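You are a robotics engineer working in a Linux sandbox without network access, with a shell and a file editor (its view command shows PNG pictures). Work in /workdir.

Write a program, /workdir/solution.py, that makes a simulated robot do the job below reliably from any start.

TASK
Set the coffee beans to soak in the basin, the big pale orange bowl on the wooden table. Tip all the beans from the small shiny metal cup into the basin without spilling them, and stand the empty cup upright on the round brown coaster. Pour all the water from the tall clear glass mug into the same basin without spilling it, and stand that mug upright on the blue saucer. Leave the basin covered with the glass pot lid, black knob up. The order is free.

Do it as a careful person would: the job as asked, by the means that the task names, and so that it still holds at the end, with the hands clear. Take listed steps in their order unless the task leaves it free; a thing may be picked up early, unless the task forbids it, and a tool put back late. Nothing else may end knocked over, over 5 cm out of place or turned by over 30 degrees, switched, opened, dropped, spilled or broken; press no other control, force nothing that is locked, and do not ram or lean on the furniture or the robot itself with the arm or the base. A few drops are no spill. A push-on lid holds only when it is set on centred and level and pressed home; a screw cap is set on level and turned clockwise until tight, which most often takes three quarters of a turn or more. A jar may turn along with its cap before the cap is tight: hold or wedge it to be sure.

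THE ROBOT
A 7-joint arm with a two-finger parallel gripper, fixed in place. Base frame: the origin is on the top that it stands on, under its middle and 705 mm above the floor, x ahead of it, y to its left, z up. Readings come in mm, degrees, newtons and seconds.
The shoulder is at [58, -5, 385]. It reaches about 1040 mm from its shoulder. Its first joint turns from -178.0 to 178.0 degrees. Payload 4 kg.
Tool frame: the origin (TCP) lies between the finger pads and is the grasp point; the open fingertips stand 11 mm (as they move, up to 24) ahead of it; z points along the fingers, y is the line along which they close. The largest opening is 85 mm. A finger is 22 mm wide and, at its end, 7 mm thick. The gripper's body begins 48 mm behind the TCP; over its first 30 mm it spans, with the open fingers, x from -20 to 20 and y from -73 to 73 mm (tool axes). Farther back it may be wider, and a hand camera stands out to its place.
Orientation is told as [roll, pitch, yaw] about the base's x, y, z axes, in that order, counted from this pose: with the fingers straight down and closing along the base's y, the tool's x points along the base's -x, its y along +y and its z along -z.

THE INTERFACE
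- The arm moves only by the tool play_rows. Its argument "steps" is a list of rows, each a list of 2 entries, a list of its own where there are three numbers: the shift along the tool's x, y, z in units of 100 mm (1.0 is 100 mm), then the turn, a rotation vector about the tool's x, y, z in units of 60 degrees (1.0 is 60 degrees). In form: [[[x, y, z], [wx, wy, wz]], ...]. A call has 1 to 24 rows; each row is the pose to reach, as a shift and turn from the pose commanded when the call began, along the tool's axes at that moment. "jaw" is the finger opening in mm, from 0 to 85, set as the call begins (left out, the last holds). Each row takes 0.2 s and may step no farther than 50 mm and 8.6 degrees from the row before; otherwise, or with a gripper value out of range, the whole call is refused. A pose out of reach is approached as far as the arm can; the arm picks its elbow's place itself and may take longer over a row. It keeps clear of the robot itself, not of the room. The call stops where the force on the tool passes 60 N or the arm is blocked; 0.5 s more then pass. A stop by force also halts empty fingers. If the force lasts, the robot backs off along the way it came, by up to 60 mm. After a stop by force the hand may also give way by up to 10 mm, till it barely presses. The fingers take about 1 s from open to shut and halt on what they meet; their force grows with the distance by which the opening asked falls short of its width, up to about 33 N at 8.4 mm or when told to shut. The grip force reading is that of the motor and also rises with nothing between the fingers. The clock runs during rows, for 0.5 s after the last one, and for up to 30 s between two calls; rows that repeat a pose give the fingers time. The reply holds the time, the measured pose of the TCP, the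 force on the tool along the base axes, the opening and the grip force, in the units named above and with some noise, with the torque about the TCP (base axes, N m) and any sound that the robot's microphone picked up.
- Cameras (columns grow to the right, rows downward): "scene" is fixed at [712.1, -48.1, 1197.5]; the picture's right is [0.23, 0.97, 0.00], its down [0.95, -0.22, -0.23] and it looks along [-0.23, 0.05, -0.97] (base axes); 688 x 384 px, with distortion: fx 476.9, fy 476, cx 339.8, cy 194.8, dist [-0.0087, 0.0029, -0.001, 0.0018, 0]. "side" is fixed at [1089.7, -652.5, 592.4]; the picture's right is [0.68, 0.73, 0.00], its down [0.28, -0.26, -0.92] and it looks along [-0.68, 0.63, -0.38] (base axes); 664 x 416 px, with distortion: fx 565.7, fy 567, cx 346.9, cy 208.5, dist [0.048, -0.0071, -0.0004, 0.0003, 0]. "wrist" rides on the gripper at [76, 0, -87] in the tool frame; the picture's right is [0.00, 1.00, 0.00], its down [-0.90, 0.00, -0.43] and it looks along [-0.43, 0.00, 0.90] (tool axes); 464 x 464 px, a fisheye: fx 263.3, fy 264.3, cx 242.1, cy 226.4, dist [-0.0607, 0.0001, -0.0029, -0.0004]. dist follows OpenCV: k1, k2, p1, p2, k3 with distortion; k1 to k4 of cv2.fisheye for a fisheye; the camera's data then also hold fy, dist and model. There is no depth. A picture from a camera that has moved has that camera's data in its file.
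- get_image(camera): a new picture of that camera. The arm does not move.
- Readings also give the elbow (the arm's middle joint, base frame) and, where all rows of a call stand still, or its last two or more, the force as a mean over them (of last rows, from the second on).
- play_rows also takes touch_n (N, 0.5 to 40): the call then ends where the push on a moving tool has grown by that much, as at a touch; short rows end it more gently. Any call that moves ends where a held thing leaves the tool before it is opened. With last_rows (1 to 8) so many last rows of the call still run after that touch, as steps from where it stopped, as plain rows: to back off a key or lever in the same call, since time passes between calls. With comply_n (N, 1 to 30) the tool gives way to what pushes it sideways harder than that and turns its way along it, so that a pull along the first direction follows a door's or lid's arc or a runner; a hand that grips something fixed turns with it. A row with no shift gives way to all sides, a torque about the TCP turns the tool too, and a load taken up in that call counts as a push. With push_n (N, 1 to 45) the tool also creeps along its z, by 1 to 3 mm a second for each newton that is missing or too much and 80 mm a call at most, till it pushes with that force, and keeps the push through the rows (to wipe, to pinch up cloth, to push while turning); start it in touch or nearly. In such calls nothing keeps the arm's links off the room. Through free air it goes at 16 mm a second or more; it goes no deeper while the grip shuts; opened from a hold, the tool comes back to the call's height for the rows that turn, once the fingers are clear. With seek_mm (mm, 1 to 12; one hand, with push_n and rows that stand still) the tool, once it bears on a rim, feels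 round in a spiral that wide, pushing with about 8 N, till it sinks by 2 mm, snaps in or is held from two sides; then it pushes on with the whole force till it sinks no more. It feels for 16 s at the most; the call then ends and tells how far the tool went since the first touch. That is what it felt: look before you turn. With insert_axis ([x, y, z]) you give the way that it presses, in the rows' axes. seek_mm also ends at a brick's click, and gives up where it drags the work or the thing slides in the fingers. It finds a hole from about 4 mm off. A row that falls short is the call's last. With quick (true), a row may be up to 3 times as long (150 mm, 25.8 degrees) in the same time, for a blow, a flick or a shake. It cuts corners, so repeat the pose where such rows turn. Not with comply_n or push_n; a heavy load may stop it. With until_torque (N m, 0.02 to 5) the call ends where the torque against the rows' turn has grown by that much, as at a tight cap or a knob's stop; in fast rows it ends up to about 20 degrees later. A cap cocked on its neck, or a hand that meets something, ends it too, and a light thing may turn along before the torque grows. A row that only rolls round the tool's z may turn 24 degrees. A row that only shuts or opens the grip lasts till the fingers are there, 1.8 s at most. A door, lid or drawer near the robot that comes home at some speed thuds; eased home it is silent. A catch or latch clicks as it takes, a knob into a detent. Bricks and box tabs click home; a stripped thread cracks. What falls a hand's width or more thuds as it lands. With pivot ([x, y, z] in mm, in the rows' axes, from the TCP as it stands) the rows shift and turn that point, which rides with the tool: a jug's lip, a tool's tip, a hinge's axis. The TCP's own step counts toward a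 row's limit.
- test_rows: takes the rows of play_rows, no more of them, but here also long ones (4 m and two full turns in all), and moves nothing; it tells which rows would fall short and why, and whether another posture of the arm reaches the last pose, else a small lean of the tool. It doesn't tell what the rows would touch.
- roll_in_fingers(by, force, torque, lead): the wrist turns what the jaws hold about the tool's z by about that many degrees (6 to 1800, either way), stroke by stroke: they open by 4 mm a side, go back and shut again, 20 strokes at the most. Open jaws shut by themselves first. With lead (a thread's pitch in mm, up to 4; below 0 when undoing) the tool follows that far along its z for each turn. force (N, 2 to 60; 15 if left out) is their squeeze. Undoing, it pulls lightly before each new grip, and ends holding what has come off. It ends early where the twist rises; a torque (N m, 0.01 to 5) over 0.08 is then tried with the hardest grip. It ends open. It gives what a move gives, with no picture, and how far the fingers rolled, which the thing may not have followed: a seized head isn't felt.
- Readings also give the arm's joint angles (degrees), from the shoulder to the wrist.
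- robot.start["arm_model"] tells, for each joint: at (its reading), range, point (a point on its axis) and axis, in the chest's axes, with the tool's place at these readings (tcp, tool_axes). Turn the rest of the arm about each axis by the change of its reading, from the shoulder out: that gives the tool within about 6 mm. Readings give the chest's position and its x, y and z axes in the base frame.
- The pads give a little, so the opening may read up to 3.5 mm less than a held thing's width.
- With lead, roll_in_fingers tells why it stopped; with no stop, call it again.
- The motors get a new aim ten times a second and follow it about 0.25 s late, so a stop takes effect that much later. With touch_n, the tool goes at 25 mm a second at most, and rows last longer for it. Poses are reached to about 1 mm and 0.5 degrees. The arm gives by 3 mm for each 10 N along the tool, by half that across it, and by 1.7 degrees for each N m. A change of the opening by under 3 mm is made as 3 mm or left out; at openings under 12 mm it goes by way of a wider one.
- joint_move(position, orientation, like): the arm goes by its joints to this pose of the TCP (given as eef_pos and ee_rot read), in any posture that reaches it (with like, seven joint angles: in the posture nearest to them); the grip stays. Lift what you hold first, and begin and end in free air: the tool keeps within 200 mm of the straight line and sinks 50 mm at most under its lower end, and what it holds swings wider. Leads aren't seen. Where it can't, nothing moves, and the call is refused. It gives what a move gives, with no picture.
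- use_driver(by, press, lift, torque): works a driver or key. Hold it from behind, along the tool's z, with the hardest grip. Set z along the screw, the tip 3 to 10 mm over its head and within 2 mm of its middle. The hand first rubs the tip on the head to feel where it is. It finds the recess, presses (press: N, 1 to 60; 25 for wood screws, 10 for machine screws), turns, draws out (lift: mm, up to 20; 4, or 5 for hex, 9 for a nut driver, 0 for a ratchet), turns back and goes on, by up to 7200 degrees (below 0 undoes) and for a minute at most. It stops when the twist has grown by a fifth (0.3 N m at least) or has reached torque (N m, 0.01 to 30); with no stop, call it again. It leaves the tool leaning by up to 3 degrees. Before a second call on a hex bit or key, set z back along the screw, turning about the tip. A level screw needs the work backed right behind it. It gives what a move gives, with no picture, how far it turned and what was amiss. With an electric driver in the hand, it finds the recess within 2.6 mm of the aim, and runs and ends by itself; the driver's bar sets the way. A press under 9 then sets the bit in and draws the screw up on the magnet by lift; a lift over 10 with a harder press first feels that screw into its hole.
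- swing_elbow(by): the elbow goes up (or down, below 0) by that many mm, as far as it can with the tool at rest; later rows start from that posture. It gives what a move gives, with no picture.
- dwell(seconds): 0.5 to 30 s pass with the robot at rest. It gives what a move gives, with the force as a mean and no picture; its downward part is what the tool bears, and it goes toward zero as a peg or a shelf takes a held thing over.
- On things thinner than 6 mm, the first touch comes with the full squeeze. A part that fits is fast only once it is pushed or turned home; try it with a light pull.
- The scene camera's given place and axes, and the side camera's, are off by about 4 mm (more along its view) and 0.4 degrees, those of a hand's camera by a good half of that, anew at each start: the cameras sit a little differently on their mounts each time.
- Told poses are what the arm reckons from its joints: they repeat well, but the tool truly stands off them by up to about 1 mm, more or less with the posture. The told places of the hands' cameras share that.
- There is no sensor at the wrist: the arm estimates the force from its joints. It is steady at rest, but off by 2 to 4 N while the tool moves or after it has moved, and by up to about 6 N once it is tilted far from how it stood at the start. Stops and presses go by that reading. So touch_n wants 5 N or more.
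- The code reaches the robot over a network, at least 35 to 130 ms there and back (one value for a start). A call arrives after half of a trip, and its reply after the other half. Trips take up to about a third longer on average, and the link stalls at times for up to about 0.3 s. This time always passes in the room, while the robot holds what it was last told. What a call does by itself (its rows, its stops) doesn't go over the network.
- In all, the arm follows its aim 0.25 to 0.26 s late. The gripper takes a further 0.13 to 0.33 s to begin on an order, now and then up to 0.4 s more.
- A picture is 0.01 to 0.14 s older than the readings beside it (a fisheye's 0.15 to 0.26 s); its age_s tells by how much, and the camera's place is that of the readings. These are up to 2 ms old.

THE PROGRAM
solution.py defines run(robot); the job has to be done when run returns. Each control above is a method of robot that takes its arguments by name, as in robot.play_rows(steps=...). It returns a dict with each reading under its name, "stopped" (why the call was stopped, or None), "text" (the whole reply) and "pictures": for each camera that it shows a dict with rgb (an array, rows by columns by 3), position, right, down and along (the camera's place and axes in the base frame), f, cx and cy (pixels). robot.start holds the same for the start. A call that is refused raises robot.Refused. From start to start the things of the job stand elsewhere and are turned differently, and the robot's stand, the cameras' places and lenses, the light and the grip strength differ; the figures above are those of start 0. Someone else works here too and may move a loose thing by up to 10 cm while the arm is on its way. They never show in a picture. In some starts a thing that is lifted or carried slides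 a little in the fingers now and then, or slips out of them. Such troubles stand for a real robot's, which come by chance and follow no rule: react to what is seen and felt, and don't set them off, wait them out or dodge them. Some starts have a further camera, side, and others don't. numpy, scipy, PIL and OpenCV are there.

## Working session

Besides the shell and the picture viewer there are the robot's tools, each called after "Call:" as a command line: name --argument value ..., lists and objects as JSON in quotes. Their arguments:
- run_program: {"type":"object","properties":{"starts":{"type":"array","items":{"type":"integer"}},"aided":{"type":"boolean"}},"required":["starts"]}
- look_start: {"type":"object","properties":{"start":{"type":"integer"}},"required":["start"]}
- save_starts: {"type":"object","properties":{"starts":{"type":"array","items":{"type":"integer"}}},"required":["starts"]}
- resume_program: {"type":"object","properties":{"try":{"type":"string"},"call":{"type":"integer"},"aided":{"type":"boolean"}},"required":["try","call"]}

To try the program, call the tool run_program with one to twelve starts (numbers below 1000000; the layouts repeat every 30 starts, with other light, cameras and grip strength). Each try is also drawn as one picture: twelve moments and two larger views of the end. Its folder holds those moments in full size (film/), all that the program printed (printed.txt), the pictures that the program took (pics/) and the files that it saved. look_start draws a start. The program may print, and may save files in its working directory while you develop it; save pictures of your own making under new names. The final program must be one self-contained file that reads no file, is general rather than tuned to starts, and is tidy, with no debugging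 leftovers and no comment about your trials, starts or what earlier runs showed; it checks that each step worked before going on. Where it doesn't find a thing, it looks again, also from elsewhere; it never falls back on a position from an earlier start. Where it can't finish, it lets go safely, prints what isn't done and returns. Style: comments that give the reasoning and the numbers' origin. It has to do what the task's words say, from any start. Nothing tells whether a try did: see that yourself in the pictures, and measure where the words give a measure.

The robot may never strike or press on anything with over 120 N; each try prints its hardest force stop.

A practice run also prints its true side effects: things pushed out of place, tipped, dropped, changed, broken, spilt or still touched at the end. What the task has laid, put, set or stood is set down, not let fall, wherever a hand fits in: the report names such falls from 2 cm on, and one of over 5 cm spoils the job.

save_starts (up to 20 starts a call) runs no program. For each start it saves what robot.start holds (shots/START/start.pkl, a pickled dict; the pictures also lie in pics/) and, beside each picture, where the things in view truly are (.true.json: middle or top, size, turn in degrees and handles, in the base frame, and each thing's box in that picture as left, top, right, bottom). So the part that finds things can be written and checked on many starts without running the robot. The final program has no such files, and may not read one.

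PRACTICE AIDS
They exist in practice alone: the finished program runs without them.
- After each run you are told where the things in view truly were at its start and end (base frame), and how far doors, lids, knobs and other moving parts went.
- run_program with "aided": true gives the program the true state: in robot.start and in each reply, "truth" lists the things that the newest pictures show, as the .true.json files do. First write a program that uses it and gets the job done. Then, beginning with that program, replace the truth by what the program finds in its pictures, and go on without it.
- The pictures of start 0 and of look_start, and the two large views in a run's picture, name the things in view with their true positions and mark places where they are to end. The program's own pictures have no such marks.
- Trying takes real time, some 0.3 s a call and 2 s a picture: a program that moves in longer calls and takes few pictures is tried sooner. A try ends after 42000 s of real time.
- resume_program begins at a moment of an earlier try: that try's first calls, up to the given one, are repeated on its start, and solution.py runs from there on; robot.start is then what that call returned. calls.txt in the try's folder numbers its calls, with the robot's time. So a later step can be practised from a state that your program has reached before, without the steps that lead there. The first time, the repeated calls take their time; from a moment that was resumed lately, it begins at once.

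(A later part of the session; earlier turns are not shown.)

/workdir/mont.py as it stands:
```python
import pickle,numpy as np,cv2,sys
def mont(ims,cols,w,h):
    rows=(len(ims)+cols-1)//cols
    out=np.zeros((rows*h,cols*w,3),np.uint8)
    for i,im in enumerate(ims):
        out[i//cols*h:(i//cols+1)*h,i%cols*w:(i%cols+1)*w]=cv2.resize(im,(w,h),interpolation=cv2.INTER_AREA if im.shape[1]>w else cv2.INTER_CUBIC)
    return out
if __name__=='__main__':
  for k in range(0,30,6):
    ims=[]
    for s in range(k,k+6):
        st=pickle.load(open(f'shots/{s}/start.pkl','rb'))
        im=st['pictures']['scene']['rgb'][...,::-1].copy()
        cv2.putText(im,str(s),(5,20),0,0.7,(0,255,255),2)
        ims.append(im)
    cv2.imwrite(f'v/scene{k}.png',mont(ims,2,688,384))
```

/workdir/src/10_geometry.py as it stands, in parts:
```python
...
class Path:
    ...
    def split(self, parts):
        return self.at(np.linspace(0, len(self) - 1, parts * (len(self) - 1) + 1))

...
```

```bash
cd /workdir && cat src/45_things.py src/50_survey.py
```

```text
def ramp(value, none, full):
    """0 at `none`, 1 at `full`, linear between."""
    return np.clip((value - none) / (full - none), 0, 1)


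# Each thing's clearest circle: its radius, and its height over the thing's foot.
OUTLINE = {"basin": (93, 85), "cup": (30.5, 70), "coaster": (47.5, 5),
           "mug": (37.5, 149), "saucer": (74, 15), "lid": (18.5, 52)}
FALLEN_OUTLINE = (73, 58)  # the lying cup from above: its length, enlarged by nearness, and width


class Search:
    """Where a thing may stand in one picture: a score from 0 to 1 for each place on a map.

    The colour limits lie well outside the spread of the things' colours, in logarithms, over
    pictures in many lights: bluishness (blue over red) is about -0.7 for the table's wood, -0.5
    for basin and coaster, -0.1 for grey and +0.4 for the saucer.
    """

    def __init__(self, picture, middle, half, whole=False):
        self.picture, self.middle, self.half = picture, middle, half
        self.cell = 2 if picture.fisheye else 3  # about a pixel
        # Short arcs fit by chance somewhere on a whole table, so there most of a circle must show.
        self.in_view = (0.3, 0.85) if whole else (0.2, 0.4)

    def map(self, z):
        return Map(self.picture, self.middle, self.half, self.middle[2] + z, self.cell)

    def outline(self, radius, z):
        """A map, its circle score, and brightness and bluishness inside and round the circle."""
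        m = self.map(z)
        score, seen = m.circle(radius, 1.2)
        inside = [m.mean(v, 0, 0.85 * radius) for v in (m.light, m.blue)]
        around = [m.mean(v, radius + 6, radius + 22) for v in (m.light, m.blue)]
        return m, np.maximum(score, 0) * ramp(seen, *self.in_view), inside, around

    def cup(self):
        """With beans in it, it is black inside, and stands out against wood."""
        m, score, (light, _), (light_around, blue_around) = self.outline(29, 70)
        return m, score * ramp(light_around - light, 0.6, 1.0) * ramp(blue_around, -0.1, -0.25)

    def empty_cup(self):
        m, score, (_, blue), (_, blue_around) = self.outline(*OUTLINE["cup"])
        return m, score * ramp(blue - blue_around, 0.0, 0.15)

    def fallen_cup(self):
        """On its side it is a grey oblong, with stripes of light along its axis."""
        m = self.map(FALLEN_AXIS)
        grey = m.mean(m.blue, 0, 22)
        return m, (m.oblong(*FALLEN_OUTLINE, range(0, 180, 10)).max(0) * ramp(grey, -0.4, -0.25)
                   * ramp(grey - m.mean(m.blue, 50, 66), 0.1, 0.25))

    def coaster(self):
        """Evenly brown, darker and less yellow than the table."""
        radius = OUTLINE["coaster"][0]
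        m, score, (light, blue), (light_around, _) = self.outline(*OUTLINE["coaster"])
        spread = np.sqrt(np.maximum(m.mean(m.light**2, 0, 0.85 * radius) - light**2, 0))
        green = m.mean(m.green, 0, 0.85 * radius) - m.mean(m.green, radius + 6, radius + 22)
        return m, (score * ramp(light_around - light, -0.1, 0.02) * ramp(blue, -0.2, -0.35)
                   * ramp(spread, 0.13, 0.07) * ramp(green, -0.005, -0.025))

    def saucer(self):
        m, score, (light, blue), (_, blue_around) = self.outline(*OUTLINE["saucer"])
        return m, (score * ramp(blue, 0, 0.12) * ramp(blue - blue_around, 0.1, 0.3)
                   * ramp(light, 4.2, 4.6))

    def basin(self):
        """Its wall is orange, and less yellow than the table."""
        m, score, _, _ = self.outline(*OUTLINE["basin"])
        return m, (score * ramp(m.mean(m.blue, 70, 86), -0.1, -0.22)
                   * ramp(m.mean(m.green, 70, 86), 0.01, -0.01))

    def lid(self):
        """A black knob with the steel rim round it."""
        m, score, (light, _), (light_around, _) = self.outline(*OUTLINE["lid"])
        rim = np.maximum(self.map(4).circle(106, 2)[0], 0)
        rim = ndimage.maximum_filter(rim, 1 + 2 * int(4 / self.cell))
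        return m, np.sqrt(score * rim) * ramp(light_around - light, 0.2, 0.5)

    def empty_mug(self):
        m = self.map(OUTLINE["mug"][1])
        rim, seen = m.circle(OUTLINE["mug"][0], 1.2, faint=0.01)
        return m, np.maximum(rim, 0) * ramp(seen, *self.in_view)

    def water(self):
        """The water in the mug shows as a grey disc 40 to 65 mm up."""
        best = 0
        for z in (42, 51, 60):
            m, score, (light, blue), (light_around, blue_around) = self.outline(35, z)
            grey = ramp(blue - blue_around, 0.0, 0.08) * ramp(light_around - light, 0.6, 0.4)
            grey *= ramp(blue, 0.1, 0) * ramp(blue_around, -0.15, -0.3)
            best = np.maximum(best, score * grey)
        return m, best

    def mug(self):
        """The glass rim with the water under it."""
        m, rim = self.empty_mug()
        return m, np.sqrt(rim * ndimage.maximum_filter(self.water()[1], 1 + 2 * int(2 / self.cell)))


def refine(picture, name, place):
    """The thing's place from its outline alone, on a map as fine as the picture."""
    radius, z = OUTLINE[name]
    cell = max(0.8 * picture.grain(place + z * UP), 0.6)
    m = Map(picture, place, radius + 16, place[2] + z, cell)
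    score = np.where(distance(m.xy, place) < 7, m.circle(radius, 1.2, faint=0.03)[0], -1)
    return at_height(m.peaks(score, 1)[0][1], place[2])


def fallen_cup_pose(picture, place):
    """The middle of the lying cup and the azimuth of its axis, either way, seen from above."""
    m, angles = Map(picture, place, 66, place[2] + FALLEN_AXIS, 1), np.arange(0, 180, 4.0)
    scores = m.oblong(*FALLEN_OUTLINE, angles) * (distance(m.xy, place) < 12)
    best = scores.max((1, 2)).argmax()
    return at_height(m.peaks(scores[best], 1)[0][1], place[2]), angles[best]


def greyness_of_end(picture, place, az):
    """How much bluer than the table the lying cup's end toward az is, seen from a slant.

    The mouth is grey inside, about 0.5 bluer; the foot mirrors the table.
    """
    disc = np.array([cylinder_points((0, 0), radius, [35]) for radius in range(2, 18, 2)])
    end = place + FALLEN_AXIS * UP + disc @ (turn(UP, az) @ turn([0, 1, 0], 90)).T
    colours = [picture.sample(points)[0] for points in (end, end * [1, 1, 0] + 25 * heading(az))]
    end, table = (np.median(logarithm(rgb) @ [-1, 0, 1]) for rgb in colours)
    return end - table


def handle_direction(picture, place, expected=None):
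    """Azimuth of the mug's handle, seen from above.

    Its top is a strip 9 mm wide, paler and bluer than the ground, in a dark outline that ends in
    a round tip about 69 mm out. Floor planks beyond the table's edge share one or two of these
    marks, so all are summed: the handle comes to about 1.7, the best plank to about 0.6.
    """
    m = Map(picture, place, 112, place[2] + HANDLE_TOP - 7, 0.7)
    angles = np.arange(-180, 180, 2.0)
    cosine, sine = edges(m.log, 0.01)
    light, blue = cv2.GaussianBlur(m.light, (0, 0), 0.6), cv2.GaussianBlur(m.blue, (0, 0), 1)

    def read(values, out, aside):
        """Values[point, angle] at points given outward along and aside of each direction."""
        out, aside = (np.reshape(a, (-1, 1, 1)) for a in (out, aside))
        points = place + out * heading(angles) + aside * heading(angles + 90)
        return m.read(values, points[..., :2])

    def edge(out, aside, normal):
        a = np.radians(2 * (angles + np.reshape(normal, (-1, 1))))
        fit = read(cosine, out, aside) * np.cos(a) + read(sine, out, aside) * np.sin(a)
        return (fit * read(m.clear, out, aside)).mean(0)

    def dark_line(out, aside, normal):
        x, y, _ = 2.4 * heading(normal).T
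        beside = (read(light, out + x, aside + y) + read(light, out - x, aside - y)) / 2
        darker = np.tanh((beside - read(light, out, aside)) / 0.03)
        return (darker * read(m.clear, out, aside)).mean(0)

    strip, beyond, arc = np.arange(48, 65), np.arange(78, 100), np.arange(-75, 76, 15)
    x, y, _ = 4.7 * heading(arc).T
    ground = np.maximum(read(blue, strip, 9), read(blue, strip, -9))
    tips = [edge(r + x, y, arc) + dark_line(r + x, y, arc) for r in (62.5, 64.5, 66.5)]
    score = (np.min([edge(strip, side, 90) for side in (4, -4)], 0)
             + np.min([dark_line(strip, side, 90) for side in (4.7, -4.7)], 0) / 2
             + np.max(tips, 0) / 2
             + np.tanh((read(blue, strip, 0) - ground) / 0.08).mean(0) / 3
             - sum(edge(strip, 13 * side, 90) + edge(beyond, 4 * side, 90) for side in (1, -1)) / 8)
    if expected is not None:  # an earlier view settles a close call
        score += 0.4 * (np.abs(wrap(angles - expected)) < 9)
    return float(angles[score.argmax()])


# The circles (radius, weight) of a vessel's rim from close by. No edge runs just beside the mug's
# rim, which tells it from the streaks in the glass.
RIM = {"cup": ((29.7, 0.5), (31.7, 0.5)), "mug": ((36, 0.5), (39, 0.5), (32, -0.35), (43, -0.35))}


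def fit_rim(picture, hand, grip, aside):
    """Where a held vessel's rim is, against where the grip has it: tool x, y, z and the swivel.

    The pads leave it free to slide in their plane and to swivel about the line between them.
    That is searched on a coarse grid, `aside` mm to either side, and then twice more finely.
    A rim that stands far over the pads has far to sink, so it gets a second grid lower down.
    """
    top = SIZE[grip.name][1]
    best = np.array([[*grip.in_tool(z * UP), grip.dip] for z in (top, top - 45)
                     if z == top or z > grip.height])
    field, nominal = np.dstack(edges(logarithm(picture.rgb), 0.012)), best[0]
    for spans, steps, blur, keep in (((27, aside, 16, 21), (1.5, 2, 2, 3), 2.5, 8),
                                     ((1.5, 1.5, 1.5, 2.4), (0.75, 1.5, 0.75, 1.2), 1.2, 3),
                                     ((0.8, 0.6, 0.8, 1), (0.4, 0.6, 0.4, 0.5), 1, 1)):
        smooth = cv2.GaussianBlur(field, (0, 0), blur)
        grid = itertools.product(*(np.arange(-a, a + b / 2, b) for a, b in zip(spans, steps)))
        poses = (best[:, None] + np.array(list(grid))).reshape(-1, 4)
        axes = hand_axes(0, poses[:, 3])
        seen = ramp(((CAMERA - poses[:, :3]) * axes[:, 2]).sum(1), 5, 20)  # edge on, any line fits
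        seen *= (poses[:, :3] * axes[:, 2]).sum(1) > 5  # any lower, the pads would not hold it
        score = np.zeros(len(poses))
        for part in np.array_split(np.arange(len(poses)), 1 + len(poses) // 10000):
            for radius, weight in RIM[grip.name]:
                ring = poses[part, None, :3] + radius * heading(np.arange(0, 360, 4)) @ axes[part]
                uv = picture.project(hand.p[0] + ring @ hand.R[0].T)
                along = np.roll(uv, -1, 1) - np.roll(uv, 1, 1)
                normal = 2 * np.arctan2(along[..., 0], -along[..., 1])
                cosine, sine = np.moveaxis(cv2.remap(smooth, uv, None, cv2.INTER_LINEAR), -1, 0)
                score[part] += weight * np.average(cosine * np.cos(normal) + sine * np.sin(normal),
                                                   1, np.linalg.norm(along, axis=-1))
        change = np.abs(poses - nominal)  # a close call goes to the smaller change
        score = score * seen - 0.002 * change[:, 3] - 0.001 * change[:, 0]
        best = poses[np.argsort(-score)[:keep]]
    return best[0] - nominal


def beans_left(picture, hand, grip):
    """Whether the held cup has something black in it; bare, it is nearly as light as the room."""
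    mouth = [cylinder_points((0, 0), radius, [SIZE["cup"][1]]) for radius in range(2, 26, 2)]
    inside = logarithm(picture.sample(hand.p[0] + grip.in_tool(mouth) @ hand.R[0].T)[0]).mean(-1)
    return (inside < np.median(logarithm(picture.rgb)) - 1.1).mean() > 0.03


# ----------------------------------------------------------------------------------------------
# Knowing where things are. The fixed camera finds them to within about 25 mm; before anything is
# touched or poured into, the wrist camera measures its place to within about 4.
# ----------------------------------------------------------------------------------------------

LIKELY, SURE = 0.4, 0.7  # search scores: worth a closer look, and beyond doubt
NEARBY = 125  # a thing is first sought this far round its last place, as it may be moved by 100
REACH = 1040
SLACK = 30  # a plan holds for a thing that proves to stand up to this far from where it was thought


class Survey:
    def __init__(self, robot):
        self.robot = robot
        self.where = {}  # name -> the middle of the thing's foot
        self.planner = Planner(Kinematics(robot.start), self.where)
        self.arm = Arm(robot, self.planner)
        self.base = at_height(self.planner.kin.shoulder, 0)
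        self.missing = set(SIZE)  # to be sought all over the table
        self.unsure = set()  # to be confirmed from high above before the hand goes low
        self.rough = set()  # placed by the scene camera alone
        self.refuted = []  # (name, place) where a look from above found nothing
        self.handle = None  # azimuth of the mug's handle
        self.held = None  # the Grip on what is in the hand
        self.emptied = set()
        # Corrections to the cameras' told places, in the base frame and in the tool frame.
        self.scene_shift, self.wrist_shift = np.zeros(3), np.zeros(3)

    def wrist_picture(self):
        arm, data = self.arm, self.robot.get_image(camera="wrist")["pictures"]["wrist"]
        picture = Picture(data, arm.R @ self.wrist_shift)
        parts = gripper_parts(arm.gap)
        if self.held and self.held.name == "cup":
            parts.append(self.held.in_tool(cylinder_points((0, 0), 35, (0, 72))))
        picture.hide(arm.p + part @ arm.R.T for part in parts)
        return picture

    def scene_picture(self):
        data = self.robot.get_image(camera="scene")["pictures"]["scene"]
        picture = Picture(data, self.scene_shift)
        tcp, tool, joints, _ = (a[0] for a in self.planner.kin.forward(self.arm.q[None]))
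        hand = ball_points(np.c_[place_balls(HAND, tcp, tool), HAND[:, 3] + 6])
        links = [at_height(joints[0], PLATE_TOP), *joints[[1, 3, 5]]]
        links = ball_points(np.c_[links, np.full(4, LINK_RADIUS + 7)])
        picture.hide([*hand, *(np.vstack(links[i:i + 2]) for i in range(3)),
                      cylinder_points(POSTS[0], 36, (PLATE_TOP, 1000))])
        return picture

    def standing(self):
        """The things that are known to stand on the table or on one another."""
        return sorted(self.where.keys() - self.missing - {self.held and self.held.name})

    def search(self, name, picture, middle, reach=NEARBY, mark=None):
        """The best match within reach of a place, as (score, place)."""
        search = Search(picture, middle, reach + SIZE[name][0] + 22, whole=reach > NEARBY)
        m, score = getattr(search, mark or ("empty_" + name if name in self.emptied else name))()
        score[(distance(m.xy, middle) > reach) | (distance(m.xy, self.base) > REACH)] = 0
        for other in self.standing():
            place = self.where[other]
            on_top = TARGET.get(other) == name and place[2] > 0
            if other not in (name, TARGET.get(name)) and not on_top:  # two things share no place
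                score[distance(m.xy, place) < SIZE[name][0] + SIZE[other][0] - 30] = 0
        if name in self.missing:
            for place in (place for other, place in self.refuted if other == name):
                score[distance(m.xy, place) < 40] *= 0.5
        best, xy = m.peaks(score, 1)[0]
        return best, at_height(xy, middle[2])

    def locate(self, name, picture):
        """Measure a thing's place in a wrist picture; tells whether the thing is there."""
        score, place = self.search(name, picture, self.where[name])
        near = distance(place, self.where[name]) < SLACK
        least = LIKELY if near else SURE
        if name == "mug":  # wood or other glass can pass for it; from above it scores about 0.85
            least = 0.6 if name in self.emptied else 0.74
        if score < least:
            return False
        place = refine(picture, name, place)
        if name == "cup" and name in self.rough and near and not self.scene_shift.any():
            # The scene camera's error is much the same all over the table, and the cup shows best.
            self.scene_shift = place - self.where[name]
            for other in self.rough:
                self.where[other] = self.where[other] + self.scene_shift
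        self.where[name] = place
        self.rough.discard(name)
        return True

    def lost(self, name):
        self.missing.add(name)
        return Setback(f"the {name} is not where it was")

    def moved(self, name):
        if name == "mug":  # its handle may point another way now
            self.unsure.add(name)
        return Setback(f"the {name} has been moved")

    def notice_moves(self, picture):
        """Follow what the scene camera plainly shows elsewhere; the empty mug is too faint."""
        for name in self.standing():
            if name != "mug" or name not in self.emptied:
                score, place = self.search(name, picture, self.where[name])
                plain = score > (0.5 if name == "mug" else SURE)
                if plain and distance(place, self.where[name]) > 40:  # beyond this camera's error
                    self.where[name] = place
                    self.rough.add(name)
                    self.unsure.add(name)

    def seek_missing(self, picture, middle, reach, least_score):
        """The plainest things come first, as they rule out places for the others."""
        for name in ("saucer", "lid", "cup", "basin", "coaster", "mug"):
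            if name in self.missing:
                score, place = self.search(name, picture, middle, reach)
                if name in self.where and self.where[name][2] > 0:  # it may still be on its target
                    score, place = max((score, place), self.search(name, picture, self.where[name]),
                                       key=lambda match: match[0])
                if score > least_score * (0.62 if name == "mug" else 1):  # glass shows faintly
                    self.where[name] = place
                    self.missing.discard(name)
                    if not picture.fisheye:
                        self.rough.add(name)
                    if name == "mug" or score < SURE:
                        self.unsure.add(name)

    def views(self):
        """Ever more laborious looks, as the arguments of seek_missing."""
        arm, pictures = self.arm, [self.scene_picture()]
        self.notice_moves(pictures[0])
        yield pictures[0], self.base, REACH, SURE
        for angle in (45, -90):  # the arm may hide a thing, so it swings aside, high over all
            arm.rise(CLUTTER_TOP + 100)
            turns = turn(UP, np.linspace(0, angle, 10))
            way = Path(self.base + turns @ (arm.p - self.base), turns @ arm.R)
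            load = ([self.held.name], self.held.balls()) if self.held else ()
            if np.isfinite(self.planner.follow(arm.q, way, *load)[1][0]):
                arm.go(way)
                pictures.append(self.scene_picture())
                yield pictures[-1], self.base, REACH, SURE
        for picture in 2 * pictures:
            yield picture, self.base, REACH, LIKELY
        table = azimuth(np.mean([pictures[0].position, *self.where.values()], 0) - self.base)
        for angle, reach in itertools.product((0, 35, 70, -35, -70), (380, 720)):
            spot = self.base + reach * heading(table + angle)
            if not self.held and self.hover(spot):
                yield self.wrist_picture(), spot, 300, SURE

    def survey(self, needed):
        """Bring all places up to date, and go on looking till the needed things are found."""
        for view in self.views():
            self.seek_missing(*view)
            if not self.held:
                for name in sorted(self.unsure & needed - self.missing):
                    self.inspect(name)
            if not self.missing & needed:
                return
        raise Setback("not found: " + ", ".join(sorted(self.missing)))

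    def hover(self, place):
        """Put the wrist camera high over a place, if the arm can."""
        options = self.planner.overviews(place, self.arm.q)
        return any(self.arm.travel(posture) for _, posture in options)

    def inspect(self, name):
        """Confirm or refute a thing from high above, and see which way the mug's handle points."""
        for _ in range(2):
            place = self.where[name]
            if not self.hover(place):
                break
            picture = self.wrist_picture()
            if not self.locate(name, picture):
                break
            if distance(place, self.where[name]) < 45:  # else the view is too slanting
                if name == "mug":
                    self.handle = handle_direction(picture, self.where[name], self.handle)
                self.unsure.discard(name)
                return
        self.unsure.discard(name)
        self.missing.add(name)
        self.refuted.append((name, self.where[name]))
```

```bash
cd /workdir && cat src/60_job.py dev/harness.py
```

```text
# ----------------------------------------------------------------------------------------------
# The job.
# ----------------------------------------------------------------------------------------------

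WIDTH = {"cup": 60.5, "mug": 78, "lid": 41.4}  # what the opening reads with the thing held
# How far off its target's middle a thing may stand: the cup's foot then lies wholly on the
# coaster, the mug's level in the saucer's well, and the lid's edge outside the basin's rim.
ON_TARGET = {"cup": 12, "mug": 12, "lid": 10}


class Job(Survey):
    def __init__(self, robot):
        super().__init__(robot)
        self.taken = None  # the Grip as it was when the fingers closed
        self.way_back = None  # the path that rights a tipped vessel
        self.poured_at = None  # the pose over the basin that the held vessel has come by
        self.doubts = set()

    def full(self, name):
        return name != "lid" and name not in self.emptied

    def done(self, name):
        return (name in self.standing() and not self.full(name) and self.where[name][2] > 0
                and distance(self.where[name], self.where[TARGET[name]]) < ON_TARGET[name])

    def first_time(self, *doubt):
        """A weak sign of trouble is followed up once; if it comes again, it is a false one."""
        new = doubt not in self.doubts
        self.doubts.add(doubt)
        return new

    # -- checks --------------------------------------------------------------------------------

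    def check_still_there(self, name, picture, slack):
        """A last look from the side, where only a match away from the known place counts.

        The mug shows by its water, whose unknown level blurs its place along the line of sight.
        """
        mark, along = ("water", 55) if name == "mug" else (None, slack + 6)
        score, place = self.search(name, picture, self.where[name], mark=mark)
        off = place - self.where[name]
        if abs(off @ self.arm.R[:, 1]) > slack or np.linalg.norm(off) > along:
            if score > 0.8 or score > 0.5 and self.first_time("moved", name):
                self.where[name] = place
                raise self.moved(name)

    def check_width(self):
        if abs(self.arm.gap - WIDTH[self.held.name]) > 5:
            raise Setback(f"the {self.held.name} has slipped out")

    def check_grip(self):
        """See how the thing lies in the fingers now, and give the picture for other uses."""
        self.check_width()
        picture = self.wrist_picture()
        if self.held.name in RIM:
            *shift, swivel = fit_rim(picture, self.arm.here, self.held, 2)
            swivel *= abs(swivel) > 5  # the fit scatters by about 3 mm and 4 degrees
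            if swivel or np.linalg.norm(shift) > 4:
                self.held = self.held.after_slide(shift, swivel)
        return picture

    def check_firm(self):
        """A full vessel that has slid far could swivel or drop as it is tipped: take it afresh."""
        now, then = self.held, self.taken
        slide = np.hypot(now.ahead, now.height - then.height)
        if self.full(now.name) and (slide > 16 or abs(now.dip - then.dip) > 16):
            self.recover()
            self.put_back()
            raise Setback(f"the {now.name} has slid in the fingers")

    def confirm(self, target):
        """Measure the target past the load; through the lid's glass, that needs no move."""
        arm, start, planned = self.arm, self.arm.here, self.where[target]
        found = self.held.name == "lid" and self.locate(target, self.check_grip())
        for _, pose in [] if found else self.planner.lookouts(self.held, arm.q, start, target):
            arm.go(pose)
            found = self.locate(target, self.check_grip())
            arm.go(start)
            if found:
                break
        if not found and self.first_time("unseen", target):
            raise self.lost(target)
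        if distance(planned, self.where[target]) > SLACK:
            raise self.moved(target)

    # -- taking and leaving --------------------------------------------------------------------

    def grasp(self, options):
        """Carry out the first grasp (cost, grip, azimuth, posture, ...) that the arm can get to."""
        arm = self.arm
        option = next((option for option in options if arm.travel(option[3])), None)
        if option is None:
            raise Setback("there is no way to grasp")
        grip, az = option[1:3]
        name, planned, picture = grip.name, self.where[grip.name], self.wrist_picture()
        if not self.locate(name, picture):
            raise self.lost(name)
        if self.done(name):
            raise Setback(f"the {name} stands well after all")
        way = self.planner.approach(grip, self.where[name], az)
        if (distance(planned, self.where[name]) > SLACK
                or np.isinf(self.planner.follow(arm.q, way.split(2), [name])[1][0])):
            raise self.moved(name)
        if name == "mug":
            self.handle = handle_direction(picture, self.where[name], self.handle)
            if abs(wrap(self.handle - az - grip.handle)) > 12:
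                raise Setback("the mug's handle points another way")
        arm.go(way[1:3])
        self.check_still_there(name, self.wrist_picture(), 9)
        if arm.move(way[3:], speed=40, touch_n=8):
            self.unsure.add(name)
            raise Setback(f"the hand met something on its way round the {name}")
        if abs(arm.jaw(0) - WIDTH[name]) > 5:
            self.unsure.add(name)
            raise Setback(f"the fingers missed the {name}")
        self.held, self.taken, self.poured_at = grip, grip, None
        if name == "cup" and not self.wrist_shift.any():
            # Centred by the fingers and still standing, its rim shows the wrist camera's error.
            self.wrist_shift = -np.clip(fit_rim(self.wrist_picture(), arm.here, grip, 8)[:3], -8, 8)
        return option

    def turn_mug(self):
        """Turn the mug where it stands, just off the table, so that its handle points away."""
        _, grip, az, _, by = self.grasp(self.planner.twists(self.handle))
        place = self.where["mug"]
        turns = turn(UP, az + np.linspace(0, by, 9))
        self.arm.go(grip.tool(place + 3 * UP, turns), speed=20, spin=25)
        self.touch_down(place, az + by)
        self.arm.go(self.let_go(place, az + by), speed=100)

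    def pick_up(self, name):
        """Grasp a thing and raise it gently, straight up, to the height at which it is carried."""
        for turns_left in (3, 2, 1, 0):
            handle = self.handle if name == "mug" else None
            options = self.planner.errands(name, self.full(name), handle)
            if options or name != "mug" or not turns_left:
                break
            self.turn_mug()
        _, grip, az, _ = self.grasp(options)
        way = self.planner.lift(grip, self.where[name], az)
        self.where[name] = at_height(way.p[-1], self.where[name][2])
        self.arm.go(way + grip.upright(at_height(way.p[-1], CARRY), az), speed=40)

    def carry_over(self, seat, ignore):
        """Carry what is held to high over a seat; gives the azimuth to set it down with, if any."""
        grip, arm = self.held, self.arm
        for _, az in self.planner.set_downs(grip, arm.q, arm.here, seat, ignore):
            way = self.planner.carry(grip, arm.here, grip.upright(seat, az, LIFT))
            if arm.can_follow(way):
                arm.go(way[:-2])
                return az
        return None

    def come_down(self, seat, az):
        """Lower what is held from the carrying height till it is borne; see touch_down."""
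        above = self.held.upright(seat, az, LIFT)
        self.arm.go(self.planner.carry(self.held, self.arm.here, above)[-2:], speed=100)
        grip = self.held
        self.check_grip()
        if self.held != grip:
            self.arm.go(self.held.upright(seat, az, LIFT), speed=60)
        return self.touch_down(seat, az)

    def touch_down(self, seat, az):
        """Sink slowly till what is held is borne; gives how far over the seat that is."""
        grip, arm = self.held, self.arm
        for _ in range(3):  # the force reading may jump in free air, so a high touch is repeated
            before = arm.p[2]
            if not arm.move(grip.upright(seat, az, -14), speed=12, touch_n=6):
                raise Setback(f"nothing bears the {grip.name}")
            self.check_width()
            high = arm.p[2] - grip.height - seat[2]
            if high < 6 or before - arm.p[2] < 2:
                break
        return high

    def let_go(self, seat, az):
        """Open the fingers; gives the way out, which ends looking down on the thing."""
        grip, self.held = self.held, None
        self.arm.jaw(85)
        self.where[grip.name] = seat
        if grip.handle is not None:
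            self.handle = az + grip.handle
        way = self.planner.approach(grip, seat, az)[::-1]
        return Path(way.p + (self.arm.p - way.p[0]), way.R)[1:]

    def put_back(self):
        """Stand what is held on free ground, if need be going back by the way that it came."""
        name, arm = self.held.name, self.arm
        for place in self.planner.free_ground(name):
            ignore = [name] + [TARGET[name]] * bool(place[2])
            az = self.carry_over(place, ignore)
            if az is None and self.poured_at:
                way, self.poured_at = self.planner.carry(self.held, arm.here, self.poured_at), None
                arm.go(way[:-2])
                az = self.carry_over(place, ignore)
            if az is not None:
                self.come_down(place, az)
                arm.go(self.let_go(place, az), speed=100)
                return
        raise Setback(f"there is no way to put the {name} back")

    # -- the steps of the task -----------------------------------------------------------------

    def pour(self):
        name, arm, planner = self.held.name, self.arm, self.planner
        for _, az, side, _ in planner.pours(self.held, arm.q, arm.here):
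            tips = planner.tipping(self.held, az, side)[0]
            way = planner.carry(self.held, arm.here, tips[:1])
            if arm.can_follow(way + tips):
                break
        else:
            self.put_back()
            raise Setback(f"there is no way to pour from the {name} as it was held")
        arm.go(way[:-2])
        self.confirm("basin")
        self.check_firm()
        tips = planner.tipping(self.held, az, side)[0]
        self.way_back = tips[::-1]
        arm.go(tips[:6], spin=20)  # to 50 degrees, for a last look before anything leaves
        self.check_still_there("basin", self.check_grip(), 20)
        self.check_firm()
        tips = planner.tipping(self.held, az, side)[0]
        self.way_back = tips[::-1]
        arm.go(tips[6:], spin=8)  # slowly, so that it trickles rather than gushes
        arm.rest(1.5)
        if name == "cup":
            self.check_width()
            empty = not beans_left(self.wrist_picture(), arm.here, self.held)
        else:  # water cannot stay in a mug that is seen to be tipped so far
            self.check_grip()
            axis = arm.R @ hand_axes(0, self.held.dip)[2]
            empty = axis[2] < np.cos(np.radians(EMPTY_TILT[name] + 8))
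        if not empty:
            if self.first_time("not empty", name):
                raise Setback(f"the {name} is not yet empty")
            print(f"Not done: something seems to be left in the {name}.")
        self.emptied.add(name)
        arm.go(self.way_back)
        self.way_back, self.poured_at = None, tips[:1]

    def put_on_target(self):
        name, arm = self.held.name, self.arm
        target = TARGET[name]
        az = self.carry_over(self.planner.seat(target), [name, target])
        if az is None:
            self.put_back()
            raise Setback(f"there is no way to the {target} with the {name} as it was held")
        self.confirm(target)
        seat = self.planner.seat(target)
        if self.come_down(seat, az) > 7 and self.first_time("high", name):
            raise Setback(f"the {name} met something over the {target}")
        way = self.let_go(seat, az)
        arm.go(way[:1], speed=80)
        if name != "lid":  # the lid's edge would be taken for the basin's
            picture = self.wrist_picture()
            if name == "cup":
                picture.hide([cylinder_points(seat, 34, seat[2] + np.array([0, 72]))])
            self.locate(target, picture)
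        arm.go(way[1:], speed=120)
        if not self.locate(name, self.wrist_picture()):
            self.unsure.add(name)
            raise Setback(f"the {name} is not where it was set down")
        if not self.done(name):
            raise Setback(f"the {name} stands off the middle of the {target}")

    def recover(self):
        """Get to a safe state: what is held upright and lifted, or else the hand open and clear."""
        arm = self.arm
        if self.held and abs(arm.jaw(0) - WIDTH[self.held.name]) > 5:
            name, self.held = self.held.name, None
            seat = self.planner.seat(TARGET[name])
            over_seat = distance(arm.p, seat) < SIZE[TARGET[name]][0]
            self.where[name] = at_height(arm.p, seat[2] if over_seat else 0)
            self.unsure.add(name)
        if self.way_back:
            nearest = np.abs(rotvec(self.way_back.R @ arm.R.T)).sum(1).argmin()
            arm.move(self.way_back[nearest:])
            self.way_back = None
        if not self.held and arm.gap < 80:
            arm.jaw(85)
        if not self.held and arm.p[2] < 200:
            arm.move(arm.shifted(-70 * arm.R[:, 2]), speed=60)
        arm.rise(260)
        if self.held:
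            arm.move(Path(arm.p, hand_axes(bearing(arm.R), self.held.dip)))

    def attempt(self, step, *arguments):
        """Tells whether a step worked; if not, gets ready for another go."""
        try:
            step(*arguments)
            return True
        except (Setback, self.robot.Refused) as setback:
            print(f"Setback: {setback}.")
            self.recover()
            return False

    def errand(self, name):
        """Empty a vessel into the basin and stand it on its target, or put the lid on."""
        finished = self.emptied - {name}
        self.survey(set(SIZE) - finished - {TARGET[other] for other in finished})
        if self.done(name):
            return
        if not self.held:
            self.pick_up(name)
        self.check_grip()
        self.check_firm()
        if self.full(name):
            self.pour()
        self.put_on_target()

    def review(self):
        """See that all still stands; this also leaves the hand high and clear."""
        if "mug" in self.standing():
            known = self.where["mug"]
            self.inspect("mug")
            if distance(known, self.where["mug"]) < 20:  # within the error of a look from so high
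                self.where["mug"] = known
        self.survey(set(SIZE))


def run(robot):
    job = Job(robot)
    for _ in range(3):  # later rounds take up what went wrong or was disturbed meanwhile
        for name in TARGET:
            if not job.done(name) and (name != "lid" or len(job.emptied) == 2):
                any(job.attempt(job.errand, name) for _ in range(6))
            if job.held and not any(job.attempt(job.put_back) for _ in range(3) if job.held):
                break
        job.attempt(job.review)
        if job.held or all(job.done(name) for name in TARGET):
            break
    job.recover()
    for name, target in TARGET.items():
        if job.full(name):
            print(f"Not done: the {name} has not been emptied into the basin.")
        if not job.done(name):
            print(f"Not done: the {name} is not on the {target}.")


# ---- development harness (not part of the final program) ----
import json, time, sys, pickle
np.set_printoptions(precision=1, suppress=True, linewidth=200)
NM={'cup of coffee beans':'cup','popcorn bowl':'basin','cork coaster':'coaster','glass mug':'mug','saucer':'saucer','glass pot lid':'lid'}
class Proxy:
    def __init__(s, robot):
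        s.r=robot; s.start=robot.start; s.Refused=robot.Refused; s.T={}; s.job=None; s.n=0; s.t=0; s.rel=None; s.pics=[]; s.take(robot.start,'start')
    def place(s,n):
        t=s.T[n]; c=np.array(t['centre'],float)
        if n=='mug': c=c-19.5*heading(t['yaw'])
        return at_height(c,t['foot_top_z'][0])
    def take(s,o,what):
        for t in o.get('truth') or []:
            n=NM.get(t['name'])
            if not n: continue
            old=s.T.get(n); s.T[n]=t
            held=s.job and s.job.held and s.job.held.name==n
            if old and not held and (np.abs(np.subtract(old['centre'],t['centre'])).max()>2 or abs(old['tilt']-t['tilt'])>1):
                print(f'    [{s.n}] TRUTH {n} moved during {what}',old['centre'],'->',t['centre'],'yaw',old['yaw'],t['yaw'],'tilt',t['tilt'])
    def __getattr__(s,k):
        f=getattr(s.r,k)
        def g(**a):
            o=f(**a); s.n+=1; s.take(o,k); who=[sys._getframe(i).f_code.co_name for i in (1,2,3)]
            if 't' in o: s.t=o['t']
            if k=='get_image':
                j=s.job; s.pics.append(dict(n=s.n,cam=a['camera'],who=who,p=j.arm.p.tolist(),R=j.arm.R.tolist(),q=j.arm.q.tolist(),gap=j.arm.gap,held=j.held and [j.held.name,float(j.held.dip),float(j.held.height),j.held.handle,float(j.held.ahead)],emptied=sorted(j.emptied),shift=j.wrist_shift.tolist(),sshift=j.scene_shift.tolist(),truth=dict(s.T),seen=[NM[t['name']] for t in o.get('truth') or [] if t['name'] in NM],where={k:v.tolist() for k,v in j.where.items()},pos=list(map(float,o['pictures'][a['camera']]['position']))))
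                json.dump(s.pics,open('log.json','w'))
            elif 'eef_pos' in o:
                x=''; j=s.job
                if j.held and j.held.name in s.T and any(NM.get(t['name'])==j.held.name for t in o.get('truth') or []):
                    R=Rotation.from_euler('xyz',o['ee_rot'],degrees=True).as_matrix()@FINGERS_DOWN; A=R@hand_axes(0,j.taken.dip).T
                    t=s.T[j.held.name]; rel=(np.array(t['centre'])-o['eef_pos'])@A
                    x=f" rel {rel} tilt {t['tilt']} / {np.degrees(np.arccos(A[2,2])):.0f}"
                snd=o.get('sound') or o.get('sounds') or ''
                print(f"    [{s.n}] {o['t']:.1f} {k[:5]} {who[2] if who[1] in ('go','travel','joint_leg') else who[1]} {np.array(o['eef_pos'])} F{np.array(o['contact_force'])} gap {o['finger_gap']} {o['grip_force']}{x} {(o['stopped'] or '')[:90]} {snd}")
            return o
        return g
_init=Job.__init__
def _i(self,robot): _init(self,robot); robot.job=self
Job.__init__=_i
_search=Survey.search
def _s(self,name,picture,middle,reach=NEARBY,mark=None):
    sc,pl=_search(self,name,picture,middle,reach,mark); who=[sys._getframe(i).f_code.co_name for i in (1,2)]; P=self.robot
    if who[0]!='notice_moves' or distance(pl,middle)>25 and sc>.45:
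        print(f'  search {name} {who[0]} {who[1]} score {sc:.2f} off {(pl-middle)[:2]}',('err %s'%(pl-P.place(name))[:2]) if name in P.T else pl[:2])
    return sc,pl
Survey.search=_s
_hd=handle_direction
def handle_direction(picture,place,expected=None):
    h=_hd(picture,place,expected); T=PROXY.T
    print('  handle',h,'expected',expected,'err %.0f'%wrap(h-T['mug']['yaw']) if 'mug' in T else ''); return h
_fr=fit_rim
def fit_rim(*a):
    r=_fr(*a); print('  fit',r,'dip %.0f height %.0f ahead %.0f'%(a[2].dip,a[2].height,a[2].ahead)); return r
_g=Job.grasp
def _gg(self,options):
    print('  GRASP',[(round(float(o[0]),1),o[1].name,o[1].dip,o[1].height,o[1].handle,round(float(o[2])))+tuple(o[4:]) for o in options[:2]]); o=_g(self,options); print('  shifts',self.wrist_shift,self.scene_shift); return o
Job.grasp=_gg
_run=run
def run(robot):
    global PROXY
    PROXY=Proxy(robot); t=time.time(); _run(PROXY)
    print('END sim',PROXY.t,'calls',PROXY.n,'real',round(time.time()-t),'cpu',round(time.process_time()))
```

```bash
cd /workdir && ls runs | tail -30; cat runs/016_start322/printed.txt; cat runs/016_start304/printed.txt | uniq -c; head -90 runs/016_start304/calls.txt | cut -c1-220; python3 - <<'E'
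import glob,json,cv2
from mont import mont
d='runs/016_start322'
fs=sorted(glob.glob(d+'/pics/*wrist.png'))
ims=[]
for f in fs[:18]:
    im=cv2.resize(cv2.imread(f),(300,300)); cv2.putText(im,f.split('/')[-1][:3],(3,14),0,.5,(0,255,255),1); ims.append(im)
cv2.imwrite('v/t.png',mont(ims,6,300,300))
E
```

```text
013_start62
013_start64
013_start7
014_start56
014_start64
014_start7
015_start120
015_start123
015_start126
015_start128
015_start129
015_start131
015_start132
015_start133
015_start134
015_start136
015_start137
015_start139
016_start301
016_start302
016_start304
016_start305
016_start307
016_start310
016_start315
016_start318
016_start320
016_start321
016_start322
016_start323
Setback: the mug has slid in the fingers.
      2 Setback: a move fell short (stopped in row 6: the held thing left the tool; the commanded pose is now the measured one).
      4 Setback: not found: cup.
      1 Setback: the lid met something over the basin.
     15 Setback: not found: cup.
      1 Not done: the cup is not on the coaster.
1 0.1 s get_image
2 6.2 s joint_move
3 6.3 s get_image
4 16.1 s joint_move
5 18.8 s joint_move
6 21.7 s joint_move
7 21.7 s get_image
8 23.4 s play_rows
9 23.4 s get_image
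10 27.6 s play_rows
11 30.2 s play_rows
12 30.3 s get_image
13 35.9 s play_rows
14 35.9 s get_image
15 36.9 s test_rows
16 39.0 s play_rows
17 41.2 s play_rows
18 41.3 s get_image
19 44.1 s play_rows
20 47.9 s play_rows
21 47.9 s get_image
22 52.9 s play_rows
23 57.2 s play_rows
24 61.6 s play_rows
25 63.7 s dwell
26 63.7 s get_image
27 69.1 s play_rows
28 69.2 s test_rows
29 72.6 s play_rows
30 74.2 s play_rows
31 76.1 s play_rows
32 79.3 s play_rows
33 81.5 s play_rows
34 83.0 s play_rows
35 83.1 s get_image
36 87.3 s joint_move
37 87.4 s get_image
38 91.4 s joint_move
39 93.4 s joint_move
40 95.3 s joint_move
41 100.7 s joint_move
42 100.7 s get_image
43 102.4 s play_rows
44 102.4 s get_image
45 106.6 s play_rows
46 109.3 s play_rows
47 113.5 s play_rows
48 113.5 s get_image
49 114.2 s test_rows
50 116.0 s play_rows
51 118.0 s play_rows
52 121.3 s play_rows
53 123.5 s play_rows
54 125.0 s play_rows
55 125.1 s get_image
56 128.5 s joint_move
57 128.5 s get_image
58 129.7 s play_rows
59 134.1 s play_rows
60 138.6 s play_rows
61 138.7 s get_image
62 142.7 s joint_move
63 144.9 s joint_move
64 145.0 s get_image
65 150.7 s joint_move
66 150.7 s get_image
67 153.9 s joint_move
68 154.0 s get_image
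69 157.2 s joint_move
70 157.2 s get_image
71 159.7 s joint_move
72 159.8 s get_image
73 164.8 s joint_move
74 169.7 s joint_move
75 169.8 s get_image
76 172.5 s joint_move
77 172.6 s get_image
78 175.2 s joint_move
79 177.5 s joint_move
80 177.6 s get_image
81 180.5 s joint_move
82 180.6 s get_image
83 183.4 s joint_move
84 183.4 s get_image
85 186.6 s joint_move
86 186.7 s get_image
87 186.9 s get_image
88 188.7 s play_rows
89 193.0 s play_rows
90 193.0 s get_image
```

View /workdir/v/t.png

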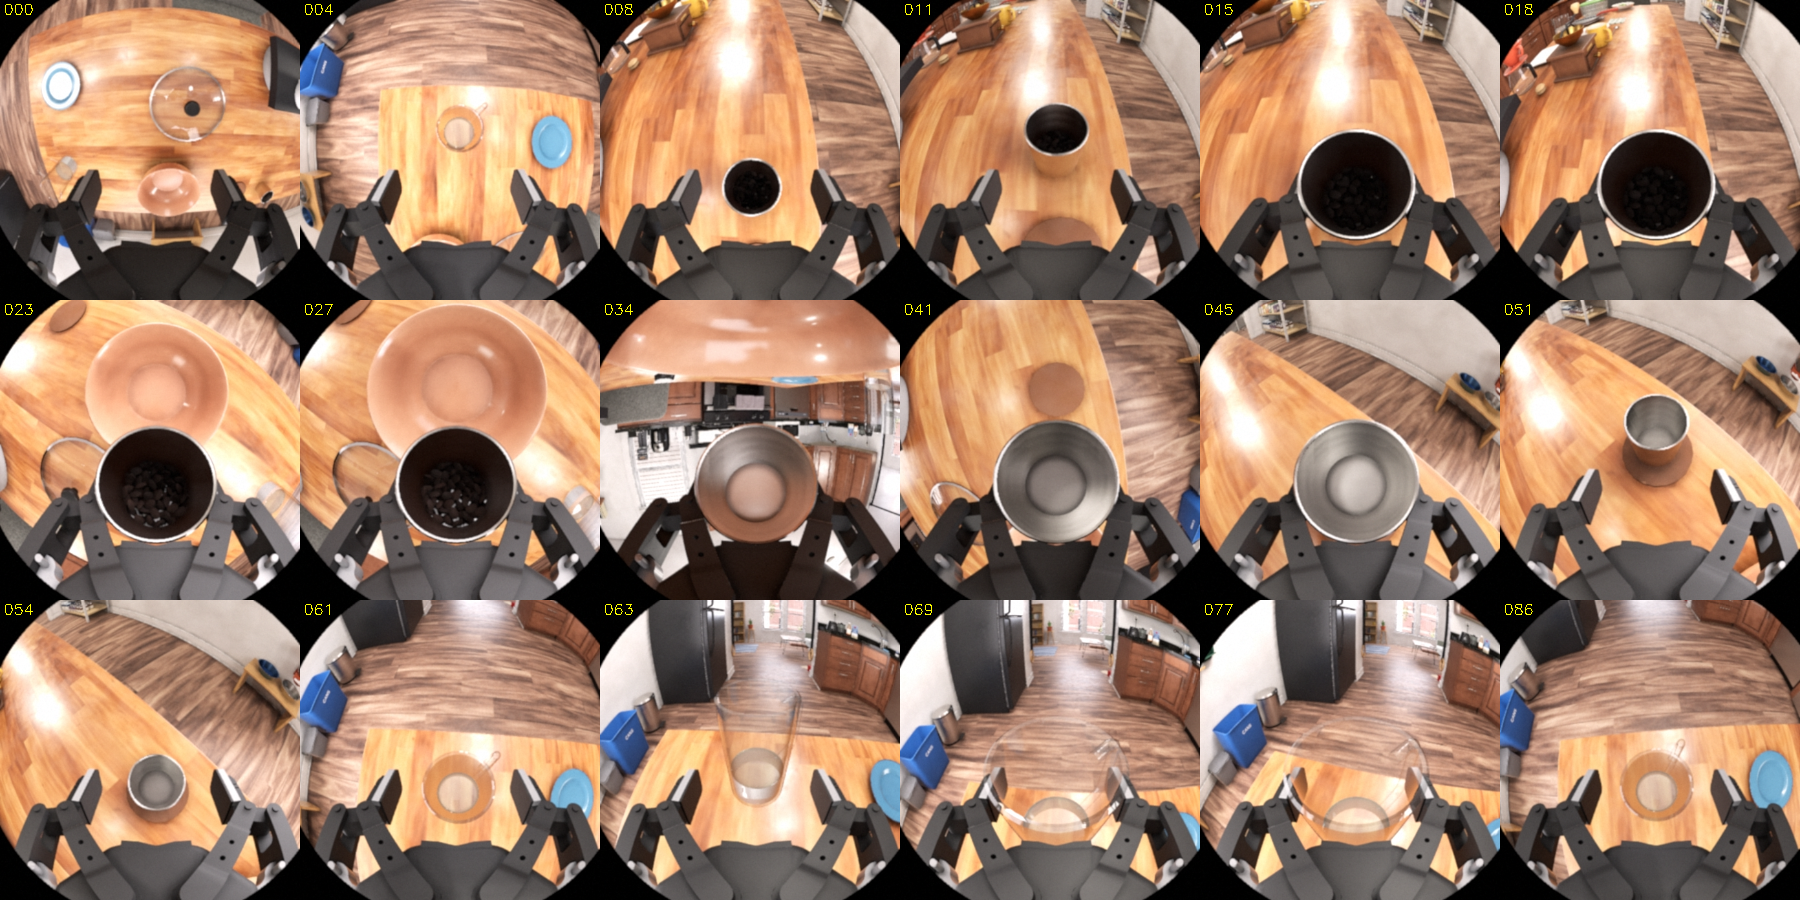

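```bash
cd /workdir && cat t18.py; cat mock.py; cat data.py
```

```text
from data import *
c=np.array([200,639,0.]); seen=[]
for f in sorted(glob.glob('runs/016_start304/pics/*.png')):
    if int(f.split('/')[-1][:3])<75: continue
    j=json.load(open(f[:-4]+'.json')); j['rgb']=cv2.imread(f)[...,::-1]; p=Picture(j)
    if p.fisheye and distance(p.position,c)>420 or any(np.linalg.norm(p.position-s)<40 for s in seen) and p.fisheye or not p.fisheye and int(f.split('/')[-1][:3])>120: continue
    seen.append(p.position); t=time.time(); m,sc=Search(p,c,180 if p.fisheye else 1100).fallen_cup(); t=time.time()-t; pk=m.peaks(sc,2)
    pl,ax=fallen_cup_pose(p,at_height(pk[0][1],0))
    print(f[-13:],(p.position-c).round(),[(round(a,2),(b-c[:2]).round().tolist()) for a,b in pk],pl-c,ax,'%.2f %.2f'%(greyness_of_end(p,c,210),greyness_of_end(p,c,30)),'%.1fs'%t)
import sys,glob,time,pickle,json
import tplan
exec(''.join(open(f).read() for f in sorted(glob.glob('src/*.py'))))
np.set_printoptions(precision=1,suppress=True,linewidth=170)
class Refused(Exception): pass
class Mock:
    Refused=Refused
    def __init__(s,seed,move=None,verbose=False):
        s.start,s.W,s.h=tplan.layout(seed); s.kin=Kinematics(s.start); s.q=np.array(s.start['joint angles'],float); s.gap=85.3; s.held=None; s.t=0; s.n=0; s.pics=0
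        s.move=move; s.top=0; s.rng=np.random.default_rng(seed); s.mingap=(99,''); s.v=verbose; s.poured={}
    def pose(s): p,R=s.kin.forward(s.q[None])[:2]; return p[0],R[0]
    def reply(s,stopped=None):
        p,R=s.pose(); s.n+=1
        return {'t':s.t,'eef_pos':p.tolist(),'ee_rot':Rotation.from_matrix(R@FINGERS_DOWN).as_euler('xyz',degrees=True).tolist(),'joint angles':s.q.tolist(),'finger_gap':s.gap,'stopped':stopped,'text':'','contact_force':[0,0,0]}
    def update(s):
        p,R=s.pose(); s.top=max(s.top,p[2])
        if s.held:
            n,off,A=s.held; s.W[n]=p+R@off; M=R@A
            if n=='mug': s.h=float(azimuth(M[:,0]))
            if M[2,2]<-0.3: s.poured[n]=distance(s.W[n]+M[:,2]*SIZE[n][1],s.W['basin']).round()
        if s.move and s.move!=(s.held or [0])[0] and distance(p,s.W[s.move])<200 and p[2]<300:
            for _ in range(100):
                new=s.W[s.move]+s.rng.uniform(50,100)*heading(s.rng.uniform(0,360))
                if all(distance(new,v)>SIZE[k][0]+SIZE[s.move][0]+30 for k,v in s.W.items() if k!=s.move) and distance(new,s.kin.shoulder)<940 and (np.abs(new[:2]-PLATE_MIDDLE)-PLATE_HALF).max()>SIZE[s.move][0]+15: s.W[s.move]=new; break
            s.move=None
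    def play_rows(s,steps,jaw=None,touch_n=None):
        p0,R0=s.pose(); a=np.array(steps,float); assert 1<=len(a)<=24
        d=np.diff(np.r_[np.zeros((1,2,3)),a],axis=0); assert np.linalg.norm(d[:,0],axis=1).max()<=.5 and np.linalg.norm(d[:,1],axis=1).max()<=8.6/60,np.linalg.norm(d,axis=2).max(0)
        if jaw is not None:
            if jaw>80:
                s.gap=85.3
                if s.held: s.W[s.held[0]]=s.W[s.held[0]].copy()
                s.held=None
            elif not s.held:
                s.gap=0
                for n in WIDTH:
                    if distance(p0,s.W[n])<12 and p0[2]<s.W[n][2]+SIZE[n][1]+8: s.held=(n,(s.W[n]-p0)@R0,R0.T@turn(UP,s.h)); s.gap=WIDTH[n]
        last=p0
        for sh,w in a:
            p=p0+R0@sh*100; R=R0@turn(w,60.); s.t+=max(.2,np.linalg.norm(p-last)/25 if touch_n else 0); last=p
            for _ in range(4): q,e,_=s.kin.step(s.q[None],p[None],R[None]); s.q=q[0]
            s.update()
            if e[0]>3: return s.reply('short')
            if s.held and touch_n:
                n=s.held[0]; floor=max([0]+[SEAT[k] for k in SEAT if distance(s.W[k],s.W[n])<SIZE[k][0]])
                if s.W[n][2]<floor: s.t+=.5; return s.reply('touch')
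        s.t+=.5; return s.reply()
    def test_rows(s,steps): return {'text':'every row is in reach'}
    def dwell(s,seconds): s.t+=seconds; return s.reply()
    def joint_move(s,position,orientation,like): s.t+=1+np.abs(np.array(like)-s.q).max()/25; s.q=np.array(like); s.update(); return s.reply()
    def get_image(s,camera): s.pics+=1; return {'pictures':{camera:s.start['pictures'][camera]}}
def search(self,name,picture,middle,half=NEARBY,mark=None):
    w=self.robot.W[name]
    if distance(w,middle)>half: return 0.1,middle
    return 0.9,at_height(w+(0 if picture.fisheye else np.array([8,-9,0])),middle[2])
Survey.search=search
def fit_rim(*a): return np.full(4,1e-3)
def beans_left(*a): return False
def refine(picture,name,place): return place
def handle_direction(picture,place,e=None): return M.h
if __name__=='__main__':
  for seed in eval(sys.argv[1]):
    mv=sys.argv[2] if len(sys.argv)>2 else None
    if mv=='any': mv=list(SIZE)[(seed+seed//30)%6]
    if mv=='tgt': mv=['basin','coaster','saucer'][(seed+seed//30)%3]
    M=Mock(seed,mv); t=time.time(); print('==',seed,mv); run(M)
    print('   sim %.0f calls %d pics %d cpu %.0f'%(M.t,M.n,M.pics,time.time()-t),{n:round(float(distance(M.W[n],M.W[k]))) for n,k in TARGET.items()},M.poured,'top %.0f'%M.top,flush=True)
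import sys,glob,time,pickle,json,os
exec(''.join(open(f).read() for f in sorted(glob.glob('src/*.py'))))
from mont import mont
np.set_printoptions(precision=1,suppress=True,linewidth=170)
def load_run(d):
    L=json.load(open(d+'/log.json')); fs=sorted(f for f in glob.glob(d+'/pics/*.png') if not f.split('/')[-1].startswith('000'))
    out=[]; k=0
    for e in L:
        while k<len(fs):
            j=json.load(open(fs[k][:-4]+'.json')); k+=1
            if fs[k-1].endswith(e['cam']+'.png') and np.allclose(j['position'],e['pos'],atol=.11): e['file']=fs[k-1]; e['lens']=j; e['run']=d.split('/')[-1]; e['p']=np.array(e['p']); e['R']=np.array(e['R']); out.append(e); break
    return out
def load(pat='*'): return [e for d in sorted(glob.glob('runs/'+pat)) if os.path.exists(d+'/log.json') for e in load_run(d)]
def true(e,n):
    t=e['truth'][n]; c=np.array(t['centre'],float)
    if n=='mug': c=c-19.5*heading(t['yaw'])
    return at_height(c,t['foot_top_z'][0])
def grip(e): return Grip(*e['held']) if e['held'] else None
def raw(e): d=dict(e['lens']); d['rgb']=cv2.imread(e['file'])[...,::-1]; return d
def picture(e,err=True,hide_cup=True):
    d=raw(e)
    if e['cam']=='scene': return Picture(d)
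    pic=Picture(d,e['R']@e['shift']*err if 'shift' in e else -e['err']*e['R'][:,1]*err); parts=gripper_parts(e['gap']); g=grip(e)
    if g and g.name=='cup' and hide_cup: parts.append(g.in_tool(cylinder_points((0,0),35,(0,72))))
    pic.hide(e['p']+part@e['R'].T for part in parts); return pic
def tag(e): return e['run'][1:3]+'/'+e['run'].split('start')[1]+':'+str(e['n'])
def show(es,cols=4,fn=None,size=348):
    ims=[]
    for e in es:
        im=fn(e) if fn else cv2.imread(e['file']); im=np.ascontiguousarray(im)
        im=cv2.resize(im,(size,int(size*im.shape[0]/im.shape[1])),interpolation=cv2.INTER_AREA if im.shape[1]>size else cv2.INTER_CUBIC)
        cv2.putText(im,tag(e),(3,14),0,.5,(0,255,255),1); ims.append(im)
    cv2.imwrite('v/t.png',mont(ims,cols,ims[0].shape[1],ims[0].shape[0]))
```

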